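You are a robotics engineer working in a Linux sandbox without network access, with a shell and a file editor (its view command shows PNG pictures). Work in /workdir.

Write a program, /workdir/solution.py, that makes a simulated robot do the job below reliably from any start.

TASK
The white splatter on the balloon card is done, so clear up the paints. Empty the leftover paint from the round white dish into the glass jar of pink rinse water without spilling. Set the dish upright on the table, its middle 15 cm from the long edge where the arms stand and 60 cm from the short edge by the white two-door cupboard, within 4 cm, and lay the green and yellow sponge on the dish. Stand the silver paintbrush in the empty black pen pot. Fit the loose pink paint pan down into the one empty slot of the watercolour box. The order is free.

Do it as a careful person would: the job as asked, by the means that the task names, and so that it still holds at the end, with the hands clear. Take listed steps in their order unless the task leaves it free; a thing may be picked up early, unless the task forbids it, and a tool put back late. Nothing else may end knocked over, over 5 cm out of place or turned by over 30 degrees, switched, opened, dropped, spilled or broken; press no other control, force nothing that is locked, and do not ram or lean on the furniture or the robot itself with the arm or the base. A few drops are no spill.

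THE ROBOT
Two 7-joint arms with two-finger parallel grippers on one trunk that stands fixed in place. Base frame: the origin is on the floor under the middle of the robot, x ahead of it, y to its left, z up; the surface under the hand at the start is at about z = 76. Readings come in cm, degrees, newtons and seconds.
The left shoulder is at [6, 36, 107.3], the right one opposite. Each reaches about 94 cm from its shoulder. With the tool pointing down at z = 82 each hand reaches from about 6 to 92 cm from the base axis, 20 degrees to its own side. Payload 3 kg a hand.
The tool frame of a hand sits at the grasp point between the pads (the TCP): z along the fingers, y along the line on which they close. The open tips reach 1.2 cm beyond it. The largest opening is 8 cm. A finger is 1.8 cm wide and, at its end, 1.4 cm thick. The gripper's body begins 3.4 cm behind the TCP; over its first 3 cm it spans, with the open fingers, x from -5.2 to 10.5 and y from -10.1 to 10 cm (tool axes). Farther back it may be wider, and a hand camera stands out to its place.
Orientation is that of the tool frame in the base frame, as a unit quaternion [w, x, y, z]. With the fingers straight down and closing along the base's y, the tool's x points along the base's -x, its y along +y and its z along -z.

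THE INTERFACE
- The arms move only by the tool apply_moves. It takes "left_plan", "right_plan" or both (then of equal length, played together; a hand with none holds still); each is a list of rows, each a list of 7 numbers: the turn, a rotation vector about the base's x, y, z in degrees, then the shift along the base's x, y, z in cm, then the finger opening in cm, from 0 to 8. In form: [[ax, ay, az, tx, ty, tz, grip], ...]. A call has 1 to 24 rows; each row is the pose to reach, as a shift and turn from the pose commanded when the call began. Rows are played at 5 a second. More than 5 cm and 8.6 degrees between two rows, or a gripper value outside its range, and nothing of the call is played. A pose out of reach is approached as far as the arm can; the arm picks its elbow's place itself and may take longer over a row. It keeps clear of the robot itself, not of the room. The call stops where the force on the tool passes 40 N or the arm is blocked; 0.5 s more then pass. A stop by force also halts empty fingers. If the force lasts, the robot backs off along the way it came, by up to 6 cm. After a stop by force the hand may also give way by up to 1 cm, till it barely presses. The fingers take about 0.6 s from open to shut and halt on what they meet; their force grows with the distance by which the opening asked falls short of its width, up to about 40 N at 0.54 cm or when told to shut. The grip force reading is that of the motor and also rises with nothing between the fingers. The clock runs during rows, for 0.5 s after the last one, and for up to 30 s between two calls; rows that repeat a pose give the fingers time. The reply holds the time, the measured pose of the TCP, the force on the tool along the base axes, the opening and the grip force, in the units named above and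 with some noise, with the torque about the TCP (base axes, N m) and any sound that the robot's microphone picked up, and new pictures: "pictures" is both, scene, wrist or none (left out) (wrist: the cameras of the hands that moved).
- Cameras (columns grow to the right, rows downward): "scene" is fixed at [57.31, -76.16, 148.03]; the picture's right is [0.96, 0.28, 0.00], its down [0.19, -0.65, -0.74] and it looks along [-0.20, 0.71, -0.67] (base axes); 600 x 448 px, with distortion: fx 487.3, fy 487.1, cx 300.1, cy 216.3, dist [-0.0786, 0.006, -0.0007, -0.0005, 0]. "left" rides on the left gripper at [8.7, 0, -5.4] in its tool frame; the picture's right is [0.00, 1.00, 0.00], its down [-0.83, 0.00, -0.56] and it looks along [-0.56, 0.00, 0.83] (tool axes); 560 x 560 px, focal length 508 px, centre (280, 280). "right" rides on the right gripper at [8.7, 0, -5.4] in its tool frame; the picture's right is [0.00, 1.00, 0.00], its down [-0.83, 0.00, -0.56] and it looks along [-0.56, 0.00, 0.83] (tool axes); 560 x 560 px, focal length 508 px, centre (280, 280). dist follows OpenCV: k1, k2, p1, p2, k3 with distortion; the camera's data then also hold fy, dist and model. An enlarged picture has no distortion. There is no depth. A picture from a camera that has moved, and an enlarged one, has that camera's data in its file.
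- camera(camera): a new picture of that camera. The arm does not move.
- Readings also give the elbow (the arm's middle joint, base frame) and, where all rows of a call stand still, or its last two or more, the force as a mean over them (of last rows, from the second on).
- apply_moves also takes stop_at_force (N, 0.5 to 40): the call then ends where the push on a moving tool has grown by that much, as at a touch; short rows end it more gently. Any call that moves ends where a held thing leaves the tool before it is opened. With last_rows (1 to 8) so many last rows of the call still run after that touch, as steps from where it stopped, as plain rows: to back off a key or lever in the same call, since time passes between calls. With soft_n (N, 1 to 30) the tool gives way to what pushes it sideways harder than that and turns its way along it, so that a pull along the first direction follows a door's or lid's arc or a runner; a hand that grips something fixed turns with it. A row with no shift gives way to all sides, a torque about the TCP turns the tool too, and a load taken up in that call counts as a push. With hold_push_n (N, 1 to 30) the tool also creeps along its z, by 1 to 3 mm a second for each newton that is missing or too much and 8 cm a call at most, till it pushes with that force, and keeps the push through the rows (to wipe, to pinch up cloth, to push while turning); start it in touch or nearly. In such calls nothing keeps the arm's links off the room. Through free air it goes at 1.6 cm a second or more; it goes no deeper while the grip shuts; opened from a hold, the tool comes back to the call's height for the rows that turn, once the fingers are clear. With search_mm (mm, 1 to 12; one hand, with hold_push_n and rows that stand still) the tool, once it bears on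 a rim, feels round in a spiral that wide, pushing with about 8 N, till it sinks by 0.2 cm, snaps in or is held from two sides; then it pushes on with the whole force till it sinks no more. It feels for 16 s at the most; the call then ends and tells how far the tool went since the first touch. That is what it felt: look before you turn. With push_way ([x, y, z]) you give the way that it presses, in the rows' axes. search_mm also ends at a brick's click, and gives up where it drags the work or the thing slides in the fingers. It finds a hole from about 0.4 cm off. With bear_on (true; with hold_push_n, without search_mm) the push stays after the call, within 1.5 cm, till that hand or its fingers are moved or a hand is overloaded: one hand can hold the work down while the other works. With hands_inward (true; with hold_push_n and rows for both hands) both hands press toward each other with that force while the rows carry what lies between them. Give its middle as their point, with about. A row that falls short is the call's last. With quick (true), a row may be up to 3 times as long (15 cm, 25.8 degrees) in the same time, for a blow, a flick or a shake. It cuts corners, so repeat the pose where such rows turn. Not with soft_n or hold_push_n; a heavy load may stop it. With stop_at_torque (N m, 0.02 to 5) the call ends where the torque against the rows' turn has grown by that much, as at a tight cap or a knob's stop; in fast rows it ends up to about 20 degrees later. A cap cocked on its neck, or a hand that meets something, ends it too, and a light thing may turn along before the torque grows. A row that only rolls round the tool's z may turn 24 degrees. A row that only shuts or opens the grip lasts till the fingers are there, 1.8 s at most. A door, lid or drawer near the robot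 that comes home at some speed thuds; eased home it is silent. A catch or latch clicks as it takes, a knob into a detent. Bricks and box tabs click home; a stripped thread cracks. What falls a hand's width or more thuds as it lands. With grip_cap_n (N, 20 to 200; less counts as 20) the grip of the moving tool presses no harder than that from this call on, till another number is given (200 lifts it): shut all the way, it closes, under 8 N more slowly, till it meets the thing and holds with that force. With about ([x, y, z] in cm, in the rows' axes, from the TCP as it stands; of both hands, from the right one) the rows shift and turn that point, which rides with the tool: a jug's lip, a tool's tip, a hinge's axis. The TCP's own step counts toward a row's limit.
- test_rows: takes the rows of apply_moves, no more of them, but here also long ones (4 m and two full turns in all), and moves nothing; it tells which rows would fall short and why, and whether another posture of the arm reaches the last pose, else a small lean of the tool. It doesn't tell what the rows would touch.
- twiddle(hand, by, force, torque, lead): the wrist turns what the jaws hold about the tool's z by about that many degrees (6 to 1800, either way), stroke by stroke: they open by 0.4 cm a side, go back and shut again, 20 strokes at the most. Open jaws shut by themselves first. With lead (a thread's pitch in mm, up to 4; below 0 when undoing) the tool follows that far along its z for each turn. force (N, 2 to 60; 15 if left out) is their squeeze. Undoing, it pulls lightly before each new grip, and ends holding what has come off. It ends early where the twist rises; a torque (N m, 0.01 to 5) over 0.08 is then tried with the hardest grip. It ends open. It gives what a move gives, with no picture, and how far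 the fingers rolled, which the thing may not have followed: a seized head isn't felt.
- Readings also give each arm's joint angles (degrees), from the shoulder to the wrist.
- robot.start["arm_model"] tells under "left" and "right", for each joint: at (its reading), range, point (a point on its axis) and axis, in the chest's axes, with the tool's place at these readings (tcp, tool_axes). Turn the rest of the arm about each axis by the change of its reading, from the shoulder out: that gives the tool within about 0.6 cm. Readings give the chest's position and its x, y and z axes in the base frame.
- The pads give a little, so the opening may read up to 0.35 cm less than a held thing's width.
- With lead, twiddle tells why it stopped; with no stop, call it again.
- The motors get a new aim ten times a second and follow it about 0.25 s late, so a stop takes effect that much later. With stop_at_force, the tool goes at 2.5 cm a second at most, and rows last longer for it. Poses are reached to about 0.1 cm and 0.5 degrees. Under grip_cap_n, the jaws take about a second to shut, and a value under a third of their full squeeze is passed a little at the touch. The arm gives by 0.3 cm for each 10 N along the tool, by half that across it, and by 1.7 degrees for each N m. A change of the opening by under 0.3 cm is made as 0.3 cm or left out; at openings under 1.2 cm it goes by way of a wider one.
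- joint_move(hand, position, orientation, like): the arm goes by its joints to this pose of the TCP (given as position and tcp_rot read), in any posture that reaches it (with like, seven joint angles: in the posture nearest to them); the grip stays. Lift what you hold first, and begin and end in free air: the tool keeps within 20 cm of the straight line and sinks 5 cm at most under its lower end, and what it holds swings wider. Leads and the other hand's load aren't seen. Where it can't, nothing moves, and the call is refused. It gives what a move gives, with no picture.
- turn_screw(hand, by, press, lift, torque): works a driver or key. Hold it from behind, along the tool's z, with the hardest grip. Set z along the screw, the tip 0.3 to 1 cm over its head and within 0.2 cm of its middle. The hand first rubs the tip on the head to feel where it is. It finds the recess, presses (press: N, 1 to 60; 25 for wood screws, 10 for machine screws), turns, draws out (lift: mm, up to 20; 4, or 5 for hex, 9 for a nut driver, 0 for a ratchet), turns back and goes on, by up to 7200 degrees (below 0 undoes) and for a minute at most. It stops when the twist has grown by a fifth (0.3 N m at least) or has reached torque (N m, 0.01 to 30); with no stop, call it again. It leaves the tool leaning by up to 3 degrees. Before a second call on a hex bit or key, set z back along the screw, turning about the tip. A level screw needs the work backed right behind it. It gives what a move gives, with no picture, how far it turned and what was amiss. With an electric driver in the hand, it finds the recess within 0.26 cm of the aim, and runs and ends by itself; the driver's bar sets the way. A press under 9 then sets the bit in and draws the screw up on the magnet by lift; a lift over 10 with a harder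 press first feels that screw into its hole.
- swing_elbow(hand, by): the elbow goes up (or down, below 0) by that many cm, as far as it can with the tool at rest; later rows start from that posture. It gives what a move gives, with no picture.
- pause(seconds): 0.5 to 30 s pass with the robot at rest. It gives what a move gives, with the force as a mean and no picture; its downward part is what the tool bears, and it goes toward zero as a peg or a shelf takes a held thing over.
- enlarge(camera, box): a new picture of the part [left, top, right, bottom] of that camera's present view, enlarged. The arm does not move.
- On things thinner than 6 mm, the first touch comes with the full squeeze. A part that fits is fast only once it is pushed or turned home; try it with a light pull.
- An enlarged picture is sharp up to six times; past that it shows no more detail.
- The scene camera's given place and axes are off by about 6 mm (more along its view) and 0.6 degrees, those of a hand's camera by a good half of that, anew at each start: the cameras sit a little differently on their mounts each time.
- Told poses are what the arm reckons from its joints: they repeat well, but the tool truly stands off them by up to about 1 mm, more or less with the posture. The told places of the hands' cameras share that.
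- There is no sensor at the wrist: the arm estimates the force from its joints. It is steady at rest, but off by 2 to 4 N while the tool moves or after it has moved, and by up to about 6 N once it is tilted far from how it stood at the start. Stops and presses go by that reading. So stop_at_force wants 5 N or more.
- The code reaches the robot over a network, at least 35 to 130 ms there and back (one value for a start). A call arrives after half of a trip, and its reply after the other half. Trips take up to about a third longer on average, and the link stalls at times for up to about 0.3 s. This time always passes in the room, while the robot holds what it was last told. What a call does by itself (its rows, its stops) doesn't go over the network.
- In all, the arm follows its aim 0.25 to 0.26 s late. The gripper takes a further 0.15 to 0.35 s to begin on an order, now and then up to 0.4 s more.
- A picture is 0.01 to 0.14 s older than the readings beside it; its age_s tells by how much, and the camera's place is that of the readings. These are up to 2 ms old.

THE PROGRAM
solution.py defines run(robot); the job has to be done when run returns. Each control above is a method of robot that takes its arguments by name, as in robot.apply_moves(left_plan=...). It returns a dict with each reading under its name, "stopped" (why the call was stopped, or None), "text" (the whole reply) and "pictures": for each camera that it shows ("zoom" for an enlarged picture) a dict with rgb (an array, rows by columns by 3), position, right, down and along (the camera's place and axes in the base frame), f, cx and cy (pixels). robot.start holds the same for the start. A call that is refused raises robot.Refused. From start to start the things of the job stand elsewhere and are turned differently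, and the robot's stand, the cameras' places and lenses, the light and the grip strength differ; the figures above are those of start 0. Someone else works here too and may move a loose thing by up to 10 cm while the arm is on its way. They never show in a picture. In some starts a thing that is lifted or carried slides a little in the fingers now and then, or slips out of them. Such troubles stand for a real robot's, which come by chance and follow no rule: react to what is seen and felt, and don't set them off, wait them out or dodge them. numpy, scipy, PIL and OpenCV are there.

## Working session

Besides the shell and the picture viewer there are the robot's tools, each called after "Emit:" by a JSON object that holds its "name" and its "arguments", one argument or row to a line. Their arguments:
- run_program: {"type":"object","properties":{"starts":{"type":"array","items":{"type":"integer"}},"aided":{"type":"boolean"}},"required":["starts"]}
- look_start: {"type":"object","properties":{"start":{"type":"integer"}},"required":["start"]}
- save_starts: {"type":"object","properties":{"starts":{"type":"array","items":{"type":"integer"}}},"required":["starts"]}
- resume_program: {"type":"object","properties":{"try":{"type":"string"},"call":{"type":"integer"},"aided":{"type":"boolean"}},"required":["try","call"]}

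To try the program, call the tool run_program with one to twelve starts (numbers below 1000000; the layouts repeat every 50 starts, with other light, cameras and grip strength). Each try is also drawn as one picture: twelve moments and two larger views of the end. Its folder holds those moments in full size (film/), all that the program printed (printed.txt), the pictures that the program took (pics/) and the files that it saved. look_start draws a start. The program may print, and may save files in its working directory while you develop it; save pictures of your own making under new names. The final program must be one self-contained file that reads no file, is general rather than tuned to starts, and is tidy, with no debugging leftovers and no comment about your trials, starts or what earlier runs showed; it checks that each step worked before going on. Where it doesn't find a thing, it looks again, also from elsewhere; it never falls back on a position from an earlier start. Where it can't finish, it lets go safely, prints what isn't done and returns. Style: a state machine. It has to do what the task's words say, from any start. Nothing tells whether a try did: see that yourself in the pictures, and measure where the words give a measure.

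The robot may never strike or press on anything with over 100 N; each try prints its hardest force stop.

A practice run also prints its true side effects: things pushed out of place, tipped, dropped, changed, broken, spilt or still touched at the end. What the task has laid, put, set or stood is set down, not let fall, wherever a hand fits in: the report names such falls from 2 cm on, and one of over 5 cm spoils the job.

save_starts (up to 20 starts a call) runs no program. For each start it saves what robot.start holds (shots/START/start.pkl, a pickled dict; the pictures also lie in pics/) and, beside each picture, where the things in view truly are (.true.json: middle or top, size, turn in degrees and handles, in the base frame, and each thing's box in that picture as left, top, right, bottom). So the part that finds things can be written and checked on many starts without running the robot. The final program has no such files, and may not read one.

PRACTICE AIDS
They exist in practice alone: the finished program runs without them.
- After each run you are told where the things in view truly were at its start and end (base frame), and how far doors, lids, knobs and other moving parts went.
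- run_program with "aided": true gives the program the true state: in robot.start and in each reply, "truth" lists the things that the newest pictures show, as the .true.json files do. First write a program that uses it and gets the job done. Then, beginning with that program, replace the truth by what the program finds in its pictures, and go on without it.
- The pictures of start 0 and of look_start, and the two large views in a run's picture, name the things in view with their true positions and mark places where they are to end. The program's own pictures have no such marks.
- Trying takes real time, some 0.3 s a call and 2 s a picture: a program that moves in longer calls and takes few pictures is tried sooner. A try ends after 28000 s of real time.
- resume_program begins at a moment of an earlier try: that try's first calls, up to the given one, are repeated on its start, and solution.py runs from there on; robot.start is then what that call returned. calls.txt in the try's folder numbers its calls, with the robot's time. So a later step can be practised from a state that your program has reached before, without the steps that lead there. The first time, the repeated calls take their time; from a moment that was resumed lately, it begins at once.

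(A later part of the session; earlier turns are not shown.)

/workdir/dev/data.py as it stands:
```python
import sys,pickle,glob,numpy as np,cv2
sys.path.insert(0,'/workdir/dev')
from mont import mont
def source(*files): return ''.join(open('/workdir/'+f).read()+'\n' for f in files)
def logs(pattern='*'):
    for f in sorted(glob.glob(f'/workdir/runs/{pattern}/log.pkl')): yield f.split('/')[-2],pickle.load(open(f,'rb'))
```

Emit:
{"name": "run_program", "arguments": {
  "starts": [120,27,116,154,155,156,157,158,159,160,161,162],
  "aided": true
}}

```text
start 120: the program ran to its end; ended at 396 s after 229 calls; force stops 0; side effects: none; picture: runs/031_start120/film.png
truly, at the start (base frame, cm): rose paint pan middle [35.3, -26.1, 76.6], turned -112.0 degrees; slot of the rose pan in the watercolour box top [78.6, -5.0, 76.8], turned -60.0 degrees; mixing dish middle [26.5, -0.5, 77.4], turned 100.0 degrees; rinsing jar middle [40.9, 15.6, 81.0], turned -95.0 degrees; craft table top [67.0, -20.0, 76.0], turned -90.0 degrees; round paintbrush middle [67.6, -20.2, 77.7], turned 90.0 degrees; pen pot top [30.8, 28.6, 76.4], turned 75.0 degrees; sponge middle [27.3, -19.9, 77.6]; olive paint pan middle [64.0, 12.0, 77.3], turned -60.0 degrees; cobalt paint pan middle [60.4, 9.9, 77.3], turned -60.0 degrees; balloon card middle [64.6, -18.8, 76.0], turned -90.0 degrees; crimson paint pan middle [67.7, 14.0, 77.3], turned -60.0 degrees; ochre paint pan middle [56.7, 7.8, 77.3], turned -60.0 degrees; white paint pan middle [67.6, -11.3, 77.4], turned -60.0 degrees; pine paint pan middle [66.7, 7.2, 77.4], turned -60.0 degrees; violet paint pan middle [63.1, 5.1, 77.4], turned -60.0 degrees
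truly, at the end (base frame, cm): rose paint pan middle [78.5, -5.1, 77.4], turned 120.0 degrees; slot of the rose pan in the watercolour box top [78.5, -5.1, 76.8], turned -61.0 degrees; mixing dish middle [37.3, 5.2, 77.4], turned 96.0 degrees; rinsing jar middle [40.9, 15.6, 81.0], turned -95.0 degrees; craft table top [67.0, -20.0, 76.0], turned -90.0 degrees; round paintbrush middle [29.7, 30.9, 85.3], turned 120.0 degrees; pen pot top [30.8, 28.6, 76.4], turned 75.0 degrees; sponge middle [37.3, 5.3, 80.4]
truly, parts that move: water mister trigger turns from 0 (shut) to 20 (open) degrees: -0 at the start, -0 to -0 on the way, -0 at the end
[cam 1.10 [ 0.2 -0.1 -0.1]] [cam 1.05 [0.2 0.1 0.1]] [no brush #7] @33:take_pan @51:fit_pan [rel [-0.01 -0.01  0.  ]] @67:press_pan [press 0.02] [press 0.01] @80:take_dish @93:pour @115:set_dish @129:take_sponge @140:lay_sponge @156:take_brush [no brush #44] [no brush #45] [no brush #46] [no brush #47] [no brush #48] @196:stand_brush @212:inspect @224:park calls 229 wall 414 cpu 56

start 27: the program ran to its end; ended at 1153 s after 750 calls; force stops 0; side effects: none; picture: runs/031_start27/film.png
truly, at the start (base frame, cm): rose paint pan middle [48.8, -25.6, 76.6], turned -78.0 degrees; slot of the rose pan in the watercolour box top [78.6, 0.0, 76.8], turned -60.0 degrees; mixing dish middle [29.8, 1.5, 77.4], turned -62.0 degrees; rinsing jar middle [33.1, 24.5, 81.0], turned 145.0 degrees; craft table top [67.0, -15.0, 76.0], turned -90.0 degrees; round paintbrush middle [67.6, -15.2, 77.7], turned 90.0 degrees; pen pot top [52.8, 31.9, 76.4], turned 125.0 degrees; sponge middle [28.7, -21.9, 77.6]; pen pot middle [52.8, 31.9, 80.9], turned 125.0 degrees; crimson paint pan middle [67.7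, 19.0, 77.3], turned -60.0 degrees
truly, at the end (base frame, cm): rose paint pan middle [48.8, -25.6, 76.6], turned -78.0 degrees; slot of the rose pan in the watercolour box top [78.6, 0.0, 76.8], turned -60.0 degrees; mixing dish middle [37.6, 9.4, 77.4], turned -63.0 degrees; rinsing jar middle [33.1, 24.5, 81.0], turned 145.0 degrees; craft table top [67.0, -15.0, 76.0], turned -90.0 degrees; round paintbrush middle [52.5, 34.3, 85.3], turned 101.0 degrees; pen pot top [52.9, 31.7, 76.4], turned 125.0 degrees; sponge middle [37.7, 9.5, 80.4]
truly, parts that move: water mister trigger turns from 0 (shut) to 20 (open) degrees: -0 at the start, -0 to -0 on the way, -0 at the end
rner #13] [no corner #14] [no corner #15] [no corner #16] [no corner #17] [no corner #18] [no corner #19] [no corner #20] [no corner #21] survey: cannot find the corner
@97:recover @97:take_pan [no corner #22] [no corner #23] [no corner #24] [no corner #25] [no corner #26] [no corner #27] [no corner #28] [no corner #29] [no corner #30] [no corner #31] [no corner #32] [no corner #33] [no corner #34] [no corner #35] [no corner #36] [no corner #37] [no corner #38] [no corner #39] [no corner #40] [no corner #41] pan: cannot find the corner
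@184:recover @184:take_pan [no corner #42] [no corner #43] [no corner #44] [no corner #45] [no corner #46] [no corner #47] [no corner #48] [no corner #49] [no corner #50] [no corner #51] [no corner #52] [no corner #53] [no corner #54] [no corner #55] [no corner #56] [no corner #57] [no corner #58] [no corner #59] [no corner #60] [no corner #61] pan: cannot find the corner
@272:recover @272:take_pan [no corner #62] [no corner #63] [no corner #64] [no corner #65] [no corner #66] [no corner #67] [no corner #68] [no corner #69] [no corner #70] [no corner #71] [no corner #72] [no corner #73] [no corner #74] [no corner #75] [no corner #76] [no corner #77] [no corner #78] [no corner #79] [no corner #80] [no corner #81] pan: cannot find the corner
@361:recover @361:take_pan [no corner #82] [no corner #83] [no corner #84] [no corner #85] [no corner #86] [no corner #87] [no corner #88] [no corner #89] [no corner #90] [no corner #91] [no corner #92] [no corner #93] [no corner #94] [no corner #95] [no corner #96] [no corner #97] [no corner #98] [no corner #99] [no corner #100] [no corner #101] pan: cannot find the corner
@450:recover @450:take_pan [no corner #102] [no corner #103] [no corner #104] [no corner #105] [no corner #106] [no corner #107] [no corner #108] [no corner #109] [no corner #110] [no corner #111] [no corner #112] [no corner #113] [no corner #114] [no corner #115] [no corner #116] [no corner #117] [no corner #118] [no corner #119] [no corner #120] [no corner #121] pan: cannot find the corner
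@541:recover @541:take_dish [no jar #123] [no sponge #125] [no sponge #126] [no sponge #127] [no dish #129] @590:pour @613:set_dish [dish_is_empty False #145] @629:take_sponge @641:lay_sponge @658:take_brush [no box #157] [no box #158] [no pot #160] [no pot #161] [no brush #163] [no brush #164] [no brush #165] [no brush #166] @715:stand_brush @731:inspect @744:park Not done: fit the pink pan into its slot
calls 750 wall 840 cpu 102

start 116: the program ran to its end; ended at 421 s after 238 calls; force stops 0; side effects: none; picture: runs/031_start116/film.png
truly, at the start (base frame, cm): rose paint pan middle [38.2, -32.7, 76.6], turned -120.0 degrees; slot of the rose pan in the watercolour box top [78.5, -10.0, 76.8], turned -60.0 degrees; mixing dish middle [29.0, -9.3, 77.4], turned 119.0 degrees; rinsing jar middle [29.0, 32.6, 81.0], turned 168.0 degrees; craft table top [67.0, -25.0, 76.0], turned -90.0 degrees; round paintbrush middle [67.6, -25.2, 77.7], turned 90.0 degrees; pen pot top [37.5, 19.7, 76.4], turned 106.0 degrees; sponge middle [28.6, -24.7, 77.6]; pen pot middle [37.5, 19.7, 80.9], turned 106.0 degrees; ochre paint pan middle [56.7, 2.8, 77.3], turned -60.0 degrees; cobalt paint pan middle [60.4, 4.9, 77.3], turned -60.0 degrees; olive paint pan middle [64.0, 7.0, 77.3], turned -60.0 degrees; rust paint pan middle [59.4, -2.0, 77.4], turned -60.0 degrees; crimson paint pan middle [67.7, 9.0, 77.3], turned -60.0 degrees; violet paint pan middle [63.1, 0.1, 77.4], turned -60.0 degrees; pine paint pan middle [66.7, 2.2, 77.4], turned -60.0 degrees
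truly, at the end (base frame, cm): rose paint pan middle [78.3, -10.0, 77.4], turned 119.0 degrees; slot of the rose pan in the watercolour box top [78.4, -10.0, 76.8], turned -61.0 degrees; mixing dish middle [37.8, 0.2, 77.4], turned 46.0 degrees; rinsing jar middle [29.0, 32.6, 81.0], turned 168.0 degrees; craft table top [67.0, -25.0, 76.0], turned -90.0 degrees; round paintbrush middle [36.9, 22.3, 85.3], turned 102.0 degrees; pen pot top [37.5, 19.7, 76.4], turned 106.0 degrees; sponge middle [37.6, 0.5, 80.4]
truly, parts that move: water mister trigger turns from 0 (shut) to 20 (open) degrees: -0 at the start, -0 to -0 on the way, -0 at the end
[cam 1.14 [ 0.   0.6 -0.8]] [cam 1.11 [-0.2  0.2 -0.2]] @32:take_pan @45:fit_pan    stop @47 apply_moves stopped in row 15 (right hand): the held thing left the tool; the commanded pose is now th
pan: the right arm was stopped: stopped in row 15 (right hand): the held thing left the tool; the commanded pose is now the measured one
@47:recover @51:take_pan @67:fit_pan [rel [ 0.09 -0.03  0.04]] @83:press_pan [press 0.03] [press -0.03] @96:take_dish @108:pour @132:set_dish @147:take_sponge @166:lay_sponge @182:take_brush [find brush off [-0.05  0.89  0.03] #49] @202:stand_brush @218:inspect @234:park calls 238 wall 611 cpu 51

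start 154: the program ran to its end; ended at 441 s after 245 calls; force stops 0; side effects: none; picture: runs/031_start154/film.png
truly, at the start (base frame, cm): rose paint pan middle [45.2, 0.2, 76.6], turned 175.0 degrees; slot of the rose pan in the watercolour box top [83.6, -5.0, 76.8], turned -60.0 degrees; mixing dish middle [34.4, 4.0, 77.4], turned -131.0 degrees; rinsing jar middle [47.3, 28.8, 81.0], turned -179.0 degrees; craft table top [72.0, -20.0, 76.0], turned -90.0 degrees; round paintbrush middle [72.6, -20.2, 77.7], turned 90.0 degrees; pen pot top [75.9, 25.3, 76.4], turned -41.0 degrees; sponge middle [30.9, -17.1, 77.6]
truly, at the end (base frame, cm): rose paint pan middle [83.5, -4.9, 77.4], turned -60.0 degrees; slot of the rose pan in the watercolour box top [83.5, -5.0, 76.8], turned -60.0 degrees; mixing dish middle [43.1, 5.1, 77.4], turned -130.0 degrees; rinsing jar middle [47.3, 28.8, 81.0], turned -179.0 degrees; craft table top [72.0, -20.0, 76.0], turned -90.0 degrees; round paintbrush middle [76.6, 22.7, 85.3], turned -79.0 degrees; pen pot top [75.9, 25.3, 76.4], turned -41.0 degrees; sponge middle [42.9, 5.2, 80.4]
truly, parts that move: stamp press lid turns from 0 (shut) to 178 (open) degrees: -0.2 at the start, -0.2 to -0.2 on the way, -0.2 at the end; water mister trigger turns from 0 (shut) to 20 (open) degrees: -0 at the start, -0 to -0 on the way, -0 at the end
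[cam 1.14 [ 0.1 -0.   0.4]] [cam 1.16 [-0.1 -0.1  0.5]] @32:take_pan @45:fit_pan [rel [ 0.03  0.03 -0.08]] @61:press_pan [press -0.04] [press -0.06] @74:take_dish @90:pour @113:set_dish @128:take_sponge @139:lay_sponge @155:take_brush @155:relay-brush @183:take_brush @204:stand_brush @220:inspect @239:park calls 245 wall 624 cpu 56

start 155: the program ran to its end; ended at 400 s after 224 calls; force stops 0; side effects: none; picture: runs/031_start155/film.png
truly, at the start (base frame, cm): rose paint pan middle [32.0, -19.9, 76.6], turned 44.0 degrees; slot of the rose pan in the watercolour box top [73.6, -5.0, 76.8], turned -60.0 degrees; mixing dish middle [34.7, 1.4, 77.4], turned 61.0 degrees; rinsing jar middle [24.5, 26.1, 81.0], turned 150.0 degrees; craft table top [62.0, -20.0, 76.0], turned -90.0 degrees; round paintbrush middle [62.6, -20.2, 77.7], turned 90.0 degrees; pen pot top [40.8, 30.5, 76.4], turned -10.0 degrees; sponge middle [22.2, -10.8, 77.6]; pen pot middle [40.8, 30.5, 80.9], turned -10.0 degrees; balloon card middle [59.6, -18.8, 76.0], turned -90.0 degrees
truly, at the end (base frame, cm): rose paint pan middle [73.4, -5.0, 77.4], turned -60.0 degrees; slot of the rose pan in the watercolour box top [73.4, -5.0, 76.8], turned -61.0 degrees; mixing dish middle [33.4, 4.8, 77.4], turned 61.0 degrees; rinsing jar middle [24.5, 26.1, 81.0], turned 150.0 degrees; craft table top [62.0, -20.0, 76.0], turned -90.0 degrees; round paintbrush middle [40.2, 32.8, 85.3], turned 102.0 degrees; pen pot top [40.8, 30.3, 76.4], turned -10.0 degrees; sponge middle [33.4, 4.9, 80.4]; happy birthday stamp middle [52.5, -67.0, 77.4], turned -86.0 degrees
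truly, parts that move: water mister trigger turns from 0 (shut) to 20 (open) degrees: -0 at the start, -0 to -0 on the way, -0 at the end
[cam 1.09 [ 0.1 -0.4  0.5]] [cam 1.16 [ 0.1  0.3 -0.2]] @33:take_pan @51:fit_pan [rel [-0.06  0.05  0.07]] @67:press_pan [press -0.03] [press -0.04] @80:take_dish @99:pour @122:set_dish @137:take_sponge @156:lay_sponge @172:take_brush @184:stand_brush @201:inspect @219:park calls 224 wall 705 cpu 51

start 156: the program ran to its end; ended at 421 s after 242 calls; force stops 0; side effects: none; picture: runs/031_start156/film.png
truly, at the start (base frame, cm): rose paint pan middle [25.0, -36.6, 76.6], turned -136.0 degrees; slot of the rose pan in the watercolour box top [73.6, -10.0, 76.8], turned -60.0 degrees; mixing dish middle [31.9, 1.9, 77.4], turned -131.0 degrees; rinsing jar middle [51.8, 20.6, 81.0], turned -155.0 degrees; craft table top [62.0, -25.0, 76.0], turned -90.0 degrees; round paintbrush middle [62.6, -25.1, 77.7], turned 90.0 degrees; pen pot top [25.4, 23.7, 76.4], turned -5.0 degrees; sponge middle [24.2, -18.1, 77.6]
truly, at the end (base frame, cm): rose paint pan middle [73.5, -10.0, 77.4], turned 119.0 degrees; slot of the rose pan in the watercolour box top [73.5, -10.1, 76.8], turned -61.0 degrees; mixing dish middle [32.1, -0.2, 77.4], turned -134.0 degrees; rinsing jar middle [51.8, 20.6, 81.0], turned -155.0 degrees; craft table top [62.0, -25.0, 76.0], turned -90.0 degrees; round paintbrush middle [23.2, 25.1, 85.3], turned 144.0 degrees; pen pot top [25.4, 23.7, 76.4], turned -5.0 degrees; sponge middle [32.2, -0.3, 80.4]; happy birthday stamp middle [52.5, -72.0, 77.4], turned -86.0 degrees
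[cam 1.14 [ 0.4  0.5 -0. ]] [cam 1.11 [ 0.1 -0.2  0.1]] @31:take_pan @31:relay-pan @59:take_pan pan: the pan is not where it was seen
@78:fit_pan [rel [-0.03  0.03 -0.02]] @93:press_pan [press -0.01] [press 0.01] @106:take_dish @118:pour @141:set_dish @155:take_sponge    stop @163 apply_moves stopped in row 2 (left hand): the held thing left the tool; the commanded pose is now the 
@167:lay_sponge [stay dish 0.64 n537 #48] @183:take_brush @203:stand_brush @219:inspect @235:park calls 242 wall 617 cpu 56

start 157: the program ran to its end; ended at 339 s after 205 calls; force stops 0; side effects: none; picture: runs/031_start157/film.png
truly, at the start (base frame, cm): rose paint pan middle [48.6, -43.2, 76.6], turned 14.0 degrees; slot of the rose pan in the watercolour box top [73.5, -10.0, 76.8], turned -60.0 degrees; mixing dish middle [38.2, -1.9, 77.4], turned 114.0 degrees; rinsing jar middle [25.1, 11.8, 81.0], turned -88.0 degrees; craft table top [62.0, -25.0, 76.0], turned -90.0 degrees; round paintbrush middle [62.6, -25.2, 77.7], turned 90.0 degrees; pen pot top [61.7, 19.7, 76.4], turned 102.0 degrees; sponge middle [41.8, -23.0, 77.6]; pen pot middle [61.7, 19.7, 80.9], turned 102.0 degrees; balloon card middle [59.6, -23.8, 76.0], turned -90.0 degrees; olive paint pan middle [59.0, 7.0, 77.3], turned -60.0 degrees; cobalt paint pan middle [55.4, 4.9, 77.3], turned -60.0 degrees; crimson paint pan middle [62.7, 9.0, 77.3], turned -60.0 degrees; ochre paint pan middle [51.7, 2.8, 77.3], turned -60.0 degrees; pine paint pan middle [61.7, 2.2, 77.4], turned -60.0 degrees; violet paint pan middle [58.1, 0.1, 77.4], turned -60.0 degrees
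truly, at the end (base frame, cm): rose paint pan middle [73.4, -10.0, 77.4], turned 119.0 degrees; slot of the rose pan in the watercolour box top [73.4, -10.1, 76.8], turned -61.0 degrees; mixing dish middle [33.0, -0.1, 77.4], turned 110.0 degrees; rinsing jar middle [25.1, 11.8, 81.0], turned -88.0 degrees; craft table top [62.0, -25.0, 76.0], turned -90.0 degrees; round paintbrush middle [61.2, 22.0, 85.3], turned 100.0 degrees; pen pot top [61.7, 19.4, 76.4], turned 102.0 degrees; sponge middle [32.9, -0.2, 80.4]
[cam 1.14 [-0.1 -0.1 -0.3]] [cam 1.12 [ 0.4 -0.  -0.8]] @31:take_pan @45:fit_pan [rel [ 0.03 -0.01  0.03]] @61:press_pan [press -0.01] [press -0.05] @74:take_dish @87:pour @110:set_dish @124:take_sponge @135:lay_sponge @152:take_brush @164:stand_brush @180:inspect @198:park calls 205 wall 581 cpu 50

start 158: the program ran to its end; ended at 360 s after 206 calls; force stops 0; side effects: none; picture: runs/031_start158/film.png
truly, at the start (base frame, cm): rose paint pan middle [49.4, -28.7, 76.6], turned 5.0 degrees; slot of the rose pan in the watercolour box top [78.6, -5.0, 76.8], turned -60.0 degrees; mixing dish middle [35.8, 0.4, 77.4], turned -128.0 degrees; rinsing jar middle [40.4, 35.8, 81.0], turned 34.0 degrees; craft table top [67.0, -20.0, 76.0], turned -90.0 degrees; round paintbrush middle [67.6, -20.1, 77.7], turned 90.0 degrees; pen pot top [66.2, 25.4, 76.4], turned -40.0 degrees; sponge middle [27.9, -17.7, 77.6]; pen pot middle [66.2, 25.4, 80.9], turned -40.0 degrees; balloon card middle [64.6, -18.8, 76.0], turned -90.0 degrees; white paint pan middle [67.6, -11.3, 77.4], turned -60.0 degrees; crimson paint pan middle [67.7, 14.1, 77.3], turned -60.0 degrees; olive paint pan middle [64.0, 12.0, 77.3], turned -60.0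 degrees; purple paint pan middle [71.2, -9.2, 77.4], turned -60.0 degrees; black paint pan middle [64.8, -6.5, 77.4], turned -60.0 degrees
truly, at the end (base frame, cm): rose paint pan middle [78.4, -5.0, 77.4], turned 119.0 degrees; slot of the rose pan in the watercolour box top [78.4, -5.0, 76.8], turned -61.0 degrees; mixing dish middle [38.4, 4.8, 77.4], turned -149.0 degrees; rinsing jar middle [40.4, 35.8, 81.0], turned 34.0 degrees; craft table top [67.0, -20.0, 76.0], turned -90.0 degrees; round paintbrush middle [65.7, 27.8, 85.3], turned 100.0 degrees; pen pot top [66.3, 25.2, 76.4], turned -40.0 degrees; sponge middle [38.5, 4.6, 80.4]
[cam 1.10 [ 0.2 -0.2 -0.3]] [cam 1.13 [ 0.2  0.3 -0. ]] @32:take_pan @44:fit_pan [rel [-0.08 -0.05  0.03]] @60:press_pan [press -0.11] [press -0.10] @73:take_dish @89:pour @112:set_dish @127:take_sponge @138:lay_sponge @154:take_brush @166:stand_brush @182:inspect @201:park calls 206 wall 463 cpu 48

start 159: the program ran to its end; ended at 420 s after 230 calls; force stops 0; side effects: none; picture: runs/031_start159/film.png
truly, at the start (base frame, cm): rose paint pan middle [36.2, -32.8, 76.6], turned -112.0 degrees; slot of the rose pan in the watercolour box top [73.6, 0.0, 76.8], turned -60.0 degrees; mixing dish middle [23.1, -0.6, 77.4], turned -84.0 degrees; rinsing jar middle [22.8, 30.4, 81.0], turned -38.0 degrees; craft table top [62.0, -15.0, 76.0], turned -90.0 degrees; round paintbrush middle [62.6, -15.2, 77.7], turned 90.0 degrees; sponge middle [31.1, -17.5, 77.6]; balloon card middle [59.6, -13.8, 76.0], turned -90.0 degrees; white paint pan middle [62.6, -6.3, 77.4], turned -60.0 degrees; olive paint pan middle [59.0, 17.0, 77.3], turned -60.0 degrees; cobalt paint pan middle [55.4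, 14.9, 77.3], turned -60.0 degrees; black paint pan middle [59.8, -1.5, 77.4], turned -60.0 degrees; purple paint pan middle [66.2, -4.2, 77.4], turned -60.0 degrees; crimson paint pan middle [62.7, 19.0, 77.3], turned -60.0 degrees; ochre paint pan middle [51.7, 12.8, 77.3], turned -60.0 degrees
truly, at the end (base frame, cm): rose paint pan middle [73.3, 0.0, 77.4], turned -61.0 degrees; slot of the rose pan in the watercolour box top [73.4, -0.1, 76.8], turned -61.0 degrees; mixing dish middle [32.7, 10.0, 77.4], turned -107.0 degrees; rinsing jar middle [22.8, 30.4, 81.0], turned -38.0 degrees; craft table top [62.0, -15.0, 76.0], turned -90.0 degrees; round paintbrush middle [34.3, 40.8, 85.3], turned 139.0 degrees; pen pot top [36.3, 39.2, 76.4], turned -176.0 degrees; sponge middle [32.6, 10.1, 80.4]; happy birthday stamp middle [52.5, -62.0, 77.4], turned -86.0 degrees; pen pot middle [36.3, 39.2, 80.9], turned -176.0 degrees
truly, parts that move: tags drawer slides from 0 (shut) to 105 (open) mm: 0 at the start, 0 to 0 on the way, 0 at the end; stamp press lid turns from 0 (shut) to 178 (open) degrees: -0.2 at the start, -0.2 to -0.2 on the way, -0.2 at the end
[cam 1.09 [ 0.2  0.1 -0.4]] [cam 1.19 [ 0.1 -0.1 -0. ]] @34:take_pan @53:fit_pan [rel [-0.05  0.03  0.  ]] @69:press_pan [press -0.07] [press -0.05] @82:take_dish @101:pour @124:set_dish @139:take_sponge    stop @155 apply_moves stopped in row 2 (left hand): the held thing left the tool; the commanded pose is now the 
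@159:lay_sponge @176:take_brush @188:stand_brush @204:inspect @224:park calls 230 wall 666 cpu 51

start 160: the program ran to its end; ended at 370 s after 210 calls; force stops 0; side effects: none; picture: runs/031_start160/film.png
truly, at the start (base frame, cm): rose paint pan middle [40.1, 9.1, 76.6], turned 109.0 degrees; slot of the rose pan in the watercolour box top [73.6, 0.0, 76.8], turned -60.0 degrees; mixing dish middle [26.4, 4.8, 77.4], turned 166.0 degrees; rinsing jar middle [32.1, 35.1, 81.0], turned 167.0 degrees; craft table top [62.0, -15.0, 76.0], turned -90.0 degrees; round paintbrush middle [62.6, -15.2, 77.7], turned 90.0 degrees; pen pot top [43.9, 29.2, 76.4], turned -113.0 degrees; sponge middle [25.6, -12.7, 77.6]; balloon card middle [59.6, -13.8, 76.0], turned -90.0 degrees; white paint pan middle [62.6, -6.3, 77.4], turned -60.0 degrees; purple paint pan middle [66.2, -4.2, 77.4], turned -60.0 degrees; black paint pan middle [59.8, -1.5, 77.4], turned -60.0 degrees; pen pot middle [43.9, 29.2, 80.9], turned -113.0 degrees; indigo paint pan middle [63.5, 0.6, 77.4], turned -60.0 degrees; sky blue paint pan middle [69.9, -2.1, 77.4], turned -60.0 degrees; black ink pad lid middle [79.0, -14.0, 77.3], turned -86.0 degrees
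truly, at the end (base frame, cm): rose paint pan middle [73.4, 0.1, 77.4], turned 119.0 degrees; slot of the rose pan in the watercolour box top [73.4, -0.1, 76.8], turned -61.0 degrees; mixing dish middle [33.0, 9.8, 77.4], turned 164.0 degrees; rinsing jar middle [32.1, 35.1, 81.0], turned 167.0 degrees; craft table top [62.0, -15.0, 76.0], turned -90.0 degrees; round paintbrush middle [43.6, 31.8, 85.3], turned 99.0 degrees; pen pot top [43.9, 29.2, 76.4], turned -113.0 degrees; sponge middle [33.0, 9.9, 80.4]; happy birthday stamp middle [52.5, -62.0, 77.4], turned -86.0 degrees
truly, parts that move: tags drawer slides from 0 (shut) to 105 (open) mm: 0 at the start, 0 to 0 on the way, 0 at the end; stamp press lid turns from 0 (shut) to 178 (open) degrees: -0.2 at the start, -0.2 to -0.2 on the way, -0.2 at the end
[cam 1.10 [-0.2  0.3  0.4]] [cam 1.17 [ 0.1  0.4 -0.2]] @33:take_pan @46:fit_pan [rel [-0.03 -0.03 -0.02]] @61:press_pan [press -0.01] [press -0.03] @74:take_dish @91:pour @114:set_dish @128:take_sponge @139:lay_sponge @155:take_brush @167:stand_brush @183:inspect @203:park calls 210 wall 590 cpu 51

start 161: the program ran to its end; ended at 375 s after 214 calls; force stops 0; side effects: none; picture: runs/031_start161/film.png
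truly, at the start (base frame, cm): rose paint pan middle [47.2, -18.3, 76.6], turned 49.0 degrees; slot of the rose pan in the watercolour box top [73.6, 0.0, 76.8], turned -60.0 degrees; mixing dish middle [33.9, 10.4, 77.4], turned -95.0 degrees; rinsing jar middle [36.6, 46.3, 81.0], turned 7.0 degrees; craft table top [62.0, -15.0, 76.0], turned -90.0 degrees; round paintbrush middle [62.6, -15.2, 77.7], turned 90.0 degrees; pen pot top [35.4, 31.3, 76.4], turned 46.0 degrees; sponge middle [36.6, -12.4, 77.6]; balloon card middle [59.6, -13.8, 76.0], turned -90.0 degrees; white paint pan middle [62.6, -6.3, 77.4], turned -60.0 degrees; purple paint pan middle [66.2, -4.2, 77.4], turned -60.0 degrees; black paint pan middle [59.8, -1.5, 77.4], turned -60.0 degrees; pen pot middle [35.4, 31.3, 80.9], turned 46.0 degrees; berry ink pad lid middle [78.8, -24.5, 77.3], turned -95.0 degrees; black ink pad lid middle [79.0, -14.0, 77.3], turned -86.0 degrees; sky blue paint pan middle [69.9, -2.1, 77.4], turned -60.0 degrees
truly, at the end (base frame, cm): rose paint pan middle [73.5, 0.0, 77.4], turned -60.0 degrees; slot of the rose pan in the watercolour box top [73.5, 0.0, 76.8], turned -60.0 degrees; mixing dish middle [33.0, 10.0, 77.4], turned -95.0 degrees; rinsing jar middle [36.6, 46.3, 81.0], turned 7.0 degrees; craft table top [62.0, -15.0, 76.0], turned -90.0 degrees; round paintbrush middle [34.3, 33.4, 85.3], turned 120.0 degrees; pen pot top [35.5, 31.1, 76.4], turned 46.0 degrees; sponge middle [32.9, 9.9, 80.4]; happy birthday stamp middle [52.5, -62.0, 77.4], turned -86.0 degrees
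truly, parts that move: tags drawer slides from 0 (shut) to 105 (open) mm: 0 at the start, 0 to 0 on the way, 0 at the end; heat tool switch slides from 0 (shut) to 10 (open) mm: 0 at the start, 0 to 0 on the way, 0 at the end; stamp press lid turns from 0 (shut) to 178 (open) degrees: -0.2 at the start, -0.2 to -0.2 on the way, -0.2 at the end
[cam 1.07 [-0.1  0.4 -0.5]] [cam 1.19 [0.  0.1 0.5]] @33:take_pan @46:fit_pan [rel [0.03 0.11 0.06]] @63:press_pan [press -0.08] [press -0.07] @76:take_dish @94:pour @117:set_dish @133:take_sponge @144:lay_sponge @160:take_brush @172:stand_brush @188:inspect @207:park calls 214 wall 603 cpu 52

start 162: the program ran to its end; ended at 380 s after 228 calls; force stops 0; side effects: none; picture: runs/031_start162/film.png
truly, at the start (base frame, cm): rose paint pan middle [51.5, -28.5, 76.6], turned 2.0 degrees; slot of the rose pan in the watercolour box top [73.6, 0.0, 76.8], turned -60.0 degrees; mixing dish middle [25.1, 2.2, 77.4], turned -21.0 degrees; rinsing jar middle [22.7, 23.7, 81.0], turned -37.0 degrees; craft table top [62.0, -15.0, 76.0], turned -90.0 degrees; round paintbrush middle [62.6, -15.2, 77.7], turned 90.0 degrees; sponge middle [32.7, -19.3, 77.6]; balloon card middle [59.6, -13.8, 76.0], turned -90.0 degrees; white paint pan middle [62.6, -6.3, 77.4], turned -60.0 degrees; pen pot middle [51.7, 31.7, 80.9], turned 161.0 degrees; black paint pan middle [59.8, -1.5, 77.4], turned -60.0 degrees; purple paint pan middle [66.2, -4.2, 77.4], turned -60.0 degrees
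truly, at the end (base frame, cm): rose paint pan middle [73.5, 0.1, 77.4], turned 120.0 degrees; slot of the rose pan in the watercolour box top [73.5, 0.0, 76.8], turned -60.0 degrees; mixing dish middle [32.7, 10.5, 77.4], turned -37.0 degrees; rinsing jar middle [22.7, 23.7, 81.0], turned -37.0 degrees; craft table top [62.0, -15.0, 76.0], turned -90.0 degrees; round paintbrush middle [51.3, 33.9, 85.2], turned 100.0 degrees; pen pot top [51.8, 31.3, 76.4], turned 161.0 degrees; sponge middle [32.7, 10.6, 80.4]; happy birthday stamp middle [52.5, -62.0, 77.4], turned -86.0 degrees
truly, parts that move: tags drawer slides from 0 (shut) to 105 (open) mm: 0 at the start, 0 to 0 on the way, 0 at the end; water mister trigger turns from 0 (shut) to 20 (open) degrees: -0 at the start, -0 to -0 on the way, -0 at the end
[cam 1.10 [-0.1  0.1 -0. ]] [cam 1.17 [ 0.   0.  -0.6]] @33:take_pan pan: the pan is not where it was seen
@54:fit_pan [rel [-0.06  0.03  0.01]] @70:press_pan [press -0.13] [press -0.12] @83:take_dish @96:pour @119:set_dish @134:take_sponge    stop @150 apply_moves stopped in row 4 (left hand): the held thing left the tool; the commanded pose is now the 
@154:lay_sponge @171:take_brush [find brush off [-0.07  0.94  0.07] #47] @183:stand_brush @199:inspect @221:park calls 228 wall 650 cpu 52
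```

```bash
cd /workdir; ls; ls runs | tail -30; cd dev; python3 v.py 031_start27 | cut -c1-1500
```

```text
__pycache__
dev
pics
runs
shots
solution.py
src
start0
view
029_start104
029_start107
029_start150
029_start151
029_start152
029_start153
030_start118
030_start119
030_start120
030_start121
030_start122
030_start123
030_start124
030_start125
030_start126
030_start127
030_start128
030_start129
031_start116
031_start120
031_start154
031_start155
031_start156
031_start157
031_start158
031_start159
031_start160
031_start161
031_start162
031_start27
0@7:calibrate/fingers1.10 1@9:overview/corner1.57 2@13:overview/corner1.57 3@17:overview/corner1.11 4@24:calibrate/fingers1.12 5@26:overview/corner1.48 6@30:overview/corner1.21 7@33:overview/corner1.15 8@36:overview/corner1.29 9@40:overview/corner1.44 10@44:overview/corner1.02 11@47:overview/corner1.31 12@50:overview/corner1.50 13@60:overview/corner1.03 14@64:overview/corner1.38 15@68:overview/corner1.36 16@75:overview/corner1.21 17@79:overview/corner1.39 18@83:overview/corner1.35 19@90:overview/corner1.53 20@93:overview/corner1.32 21@97:overview/corner1.51 22@100:overview/corner1.58 23@103:overview/corner1.57 24@107:overview/corner1.05 25@114:overview/corner1.47 26@118:overview/corner1.17 27@121:overview/corner1.15 28@124:overview/corner1.55 29@128:overview/corner1.43 30@132:overview/corner1.02 31@135:overview/corner1.31 32@138:overview/corner1.51 33@148:overview/corner1.07 34@152:overview/corner1.35 35@156:overview/corner1.49 36@163:overview/corner1.22 37@167:overview/corner1.41 38@170:overview/corner1.35 39@177:overview/corner1.52 40@180:overview/corner1.43 41@184:overview/corner1.39 42@187:overview/corner1.42 43@191:overview/corner1.57 44@195:overview/corner1.07 45@201:overview/corner1.48 46@205:overview/corner1.17 47@208:overview/corner1.17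 48@211:overview/corner1.29 49@215:overview/corner1.43 50@219:overview/corner1.04 51@222:overview/corner1.31 52@226:overview/corner1.50 53@236:overview/corner1.09 54@239:overview/corner1.43 55@242:overview/corner1.48 56@250:overview/co
```

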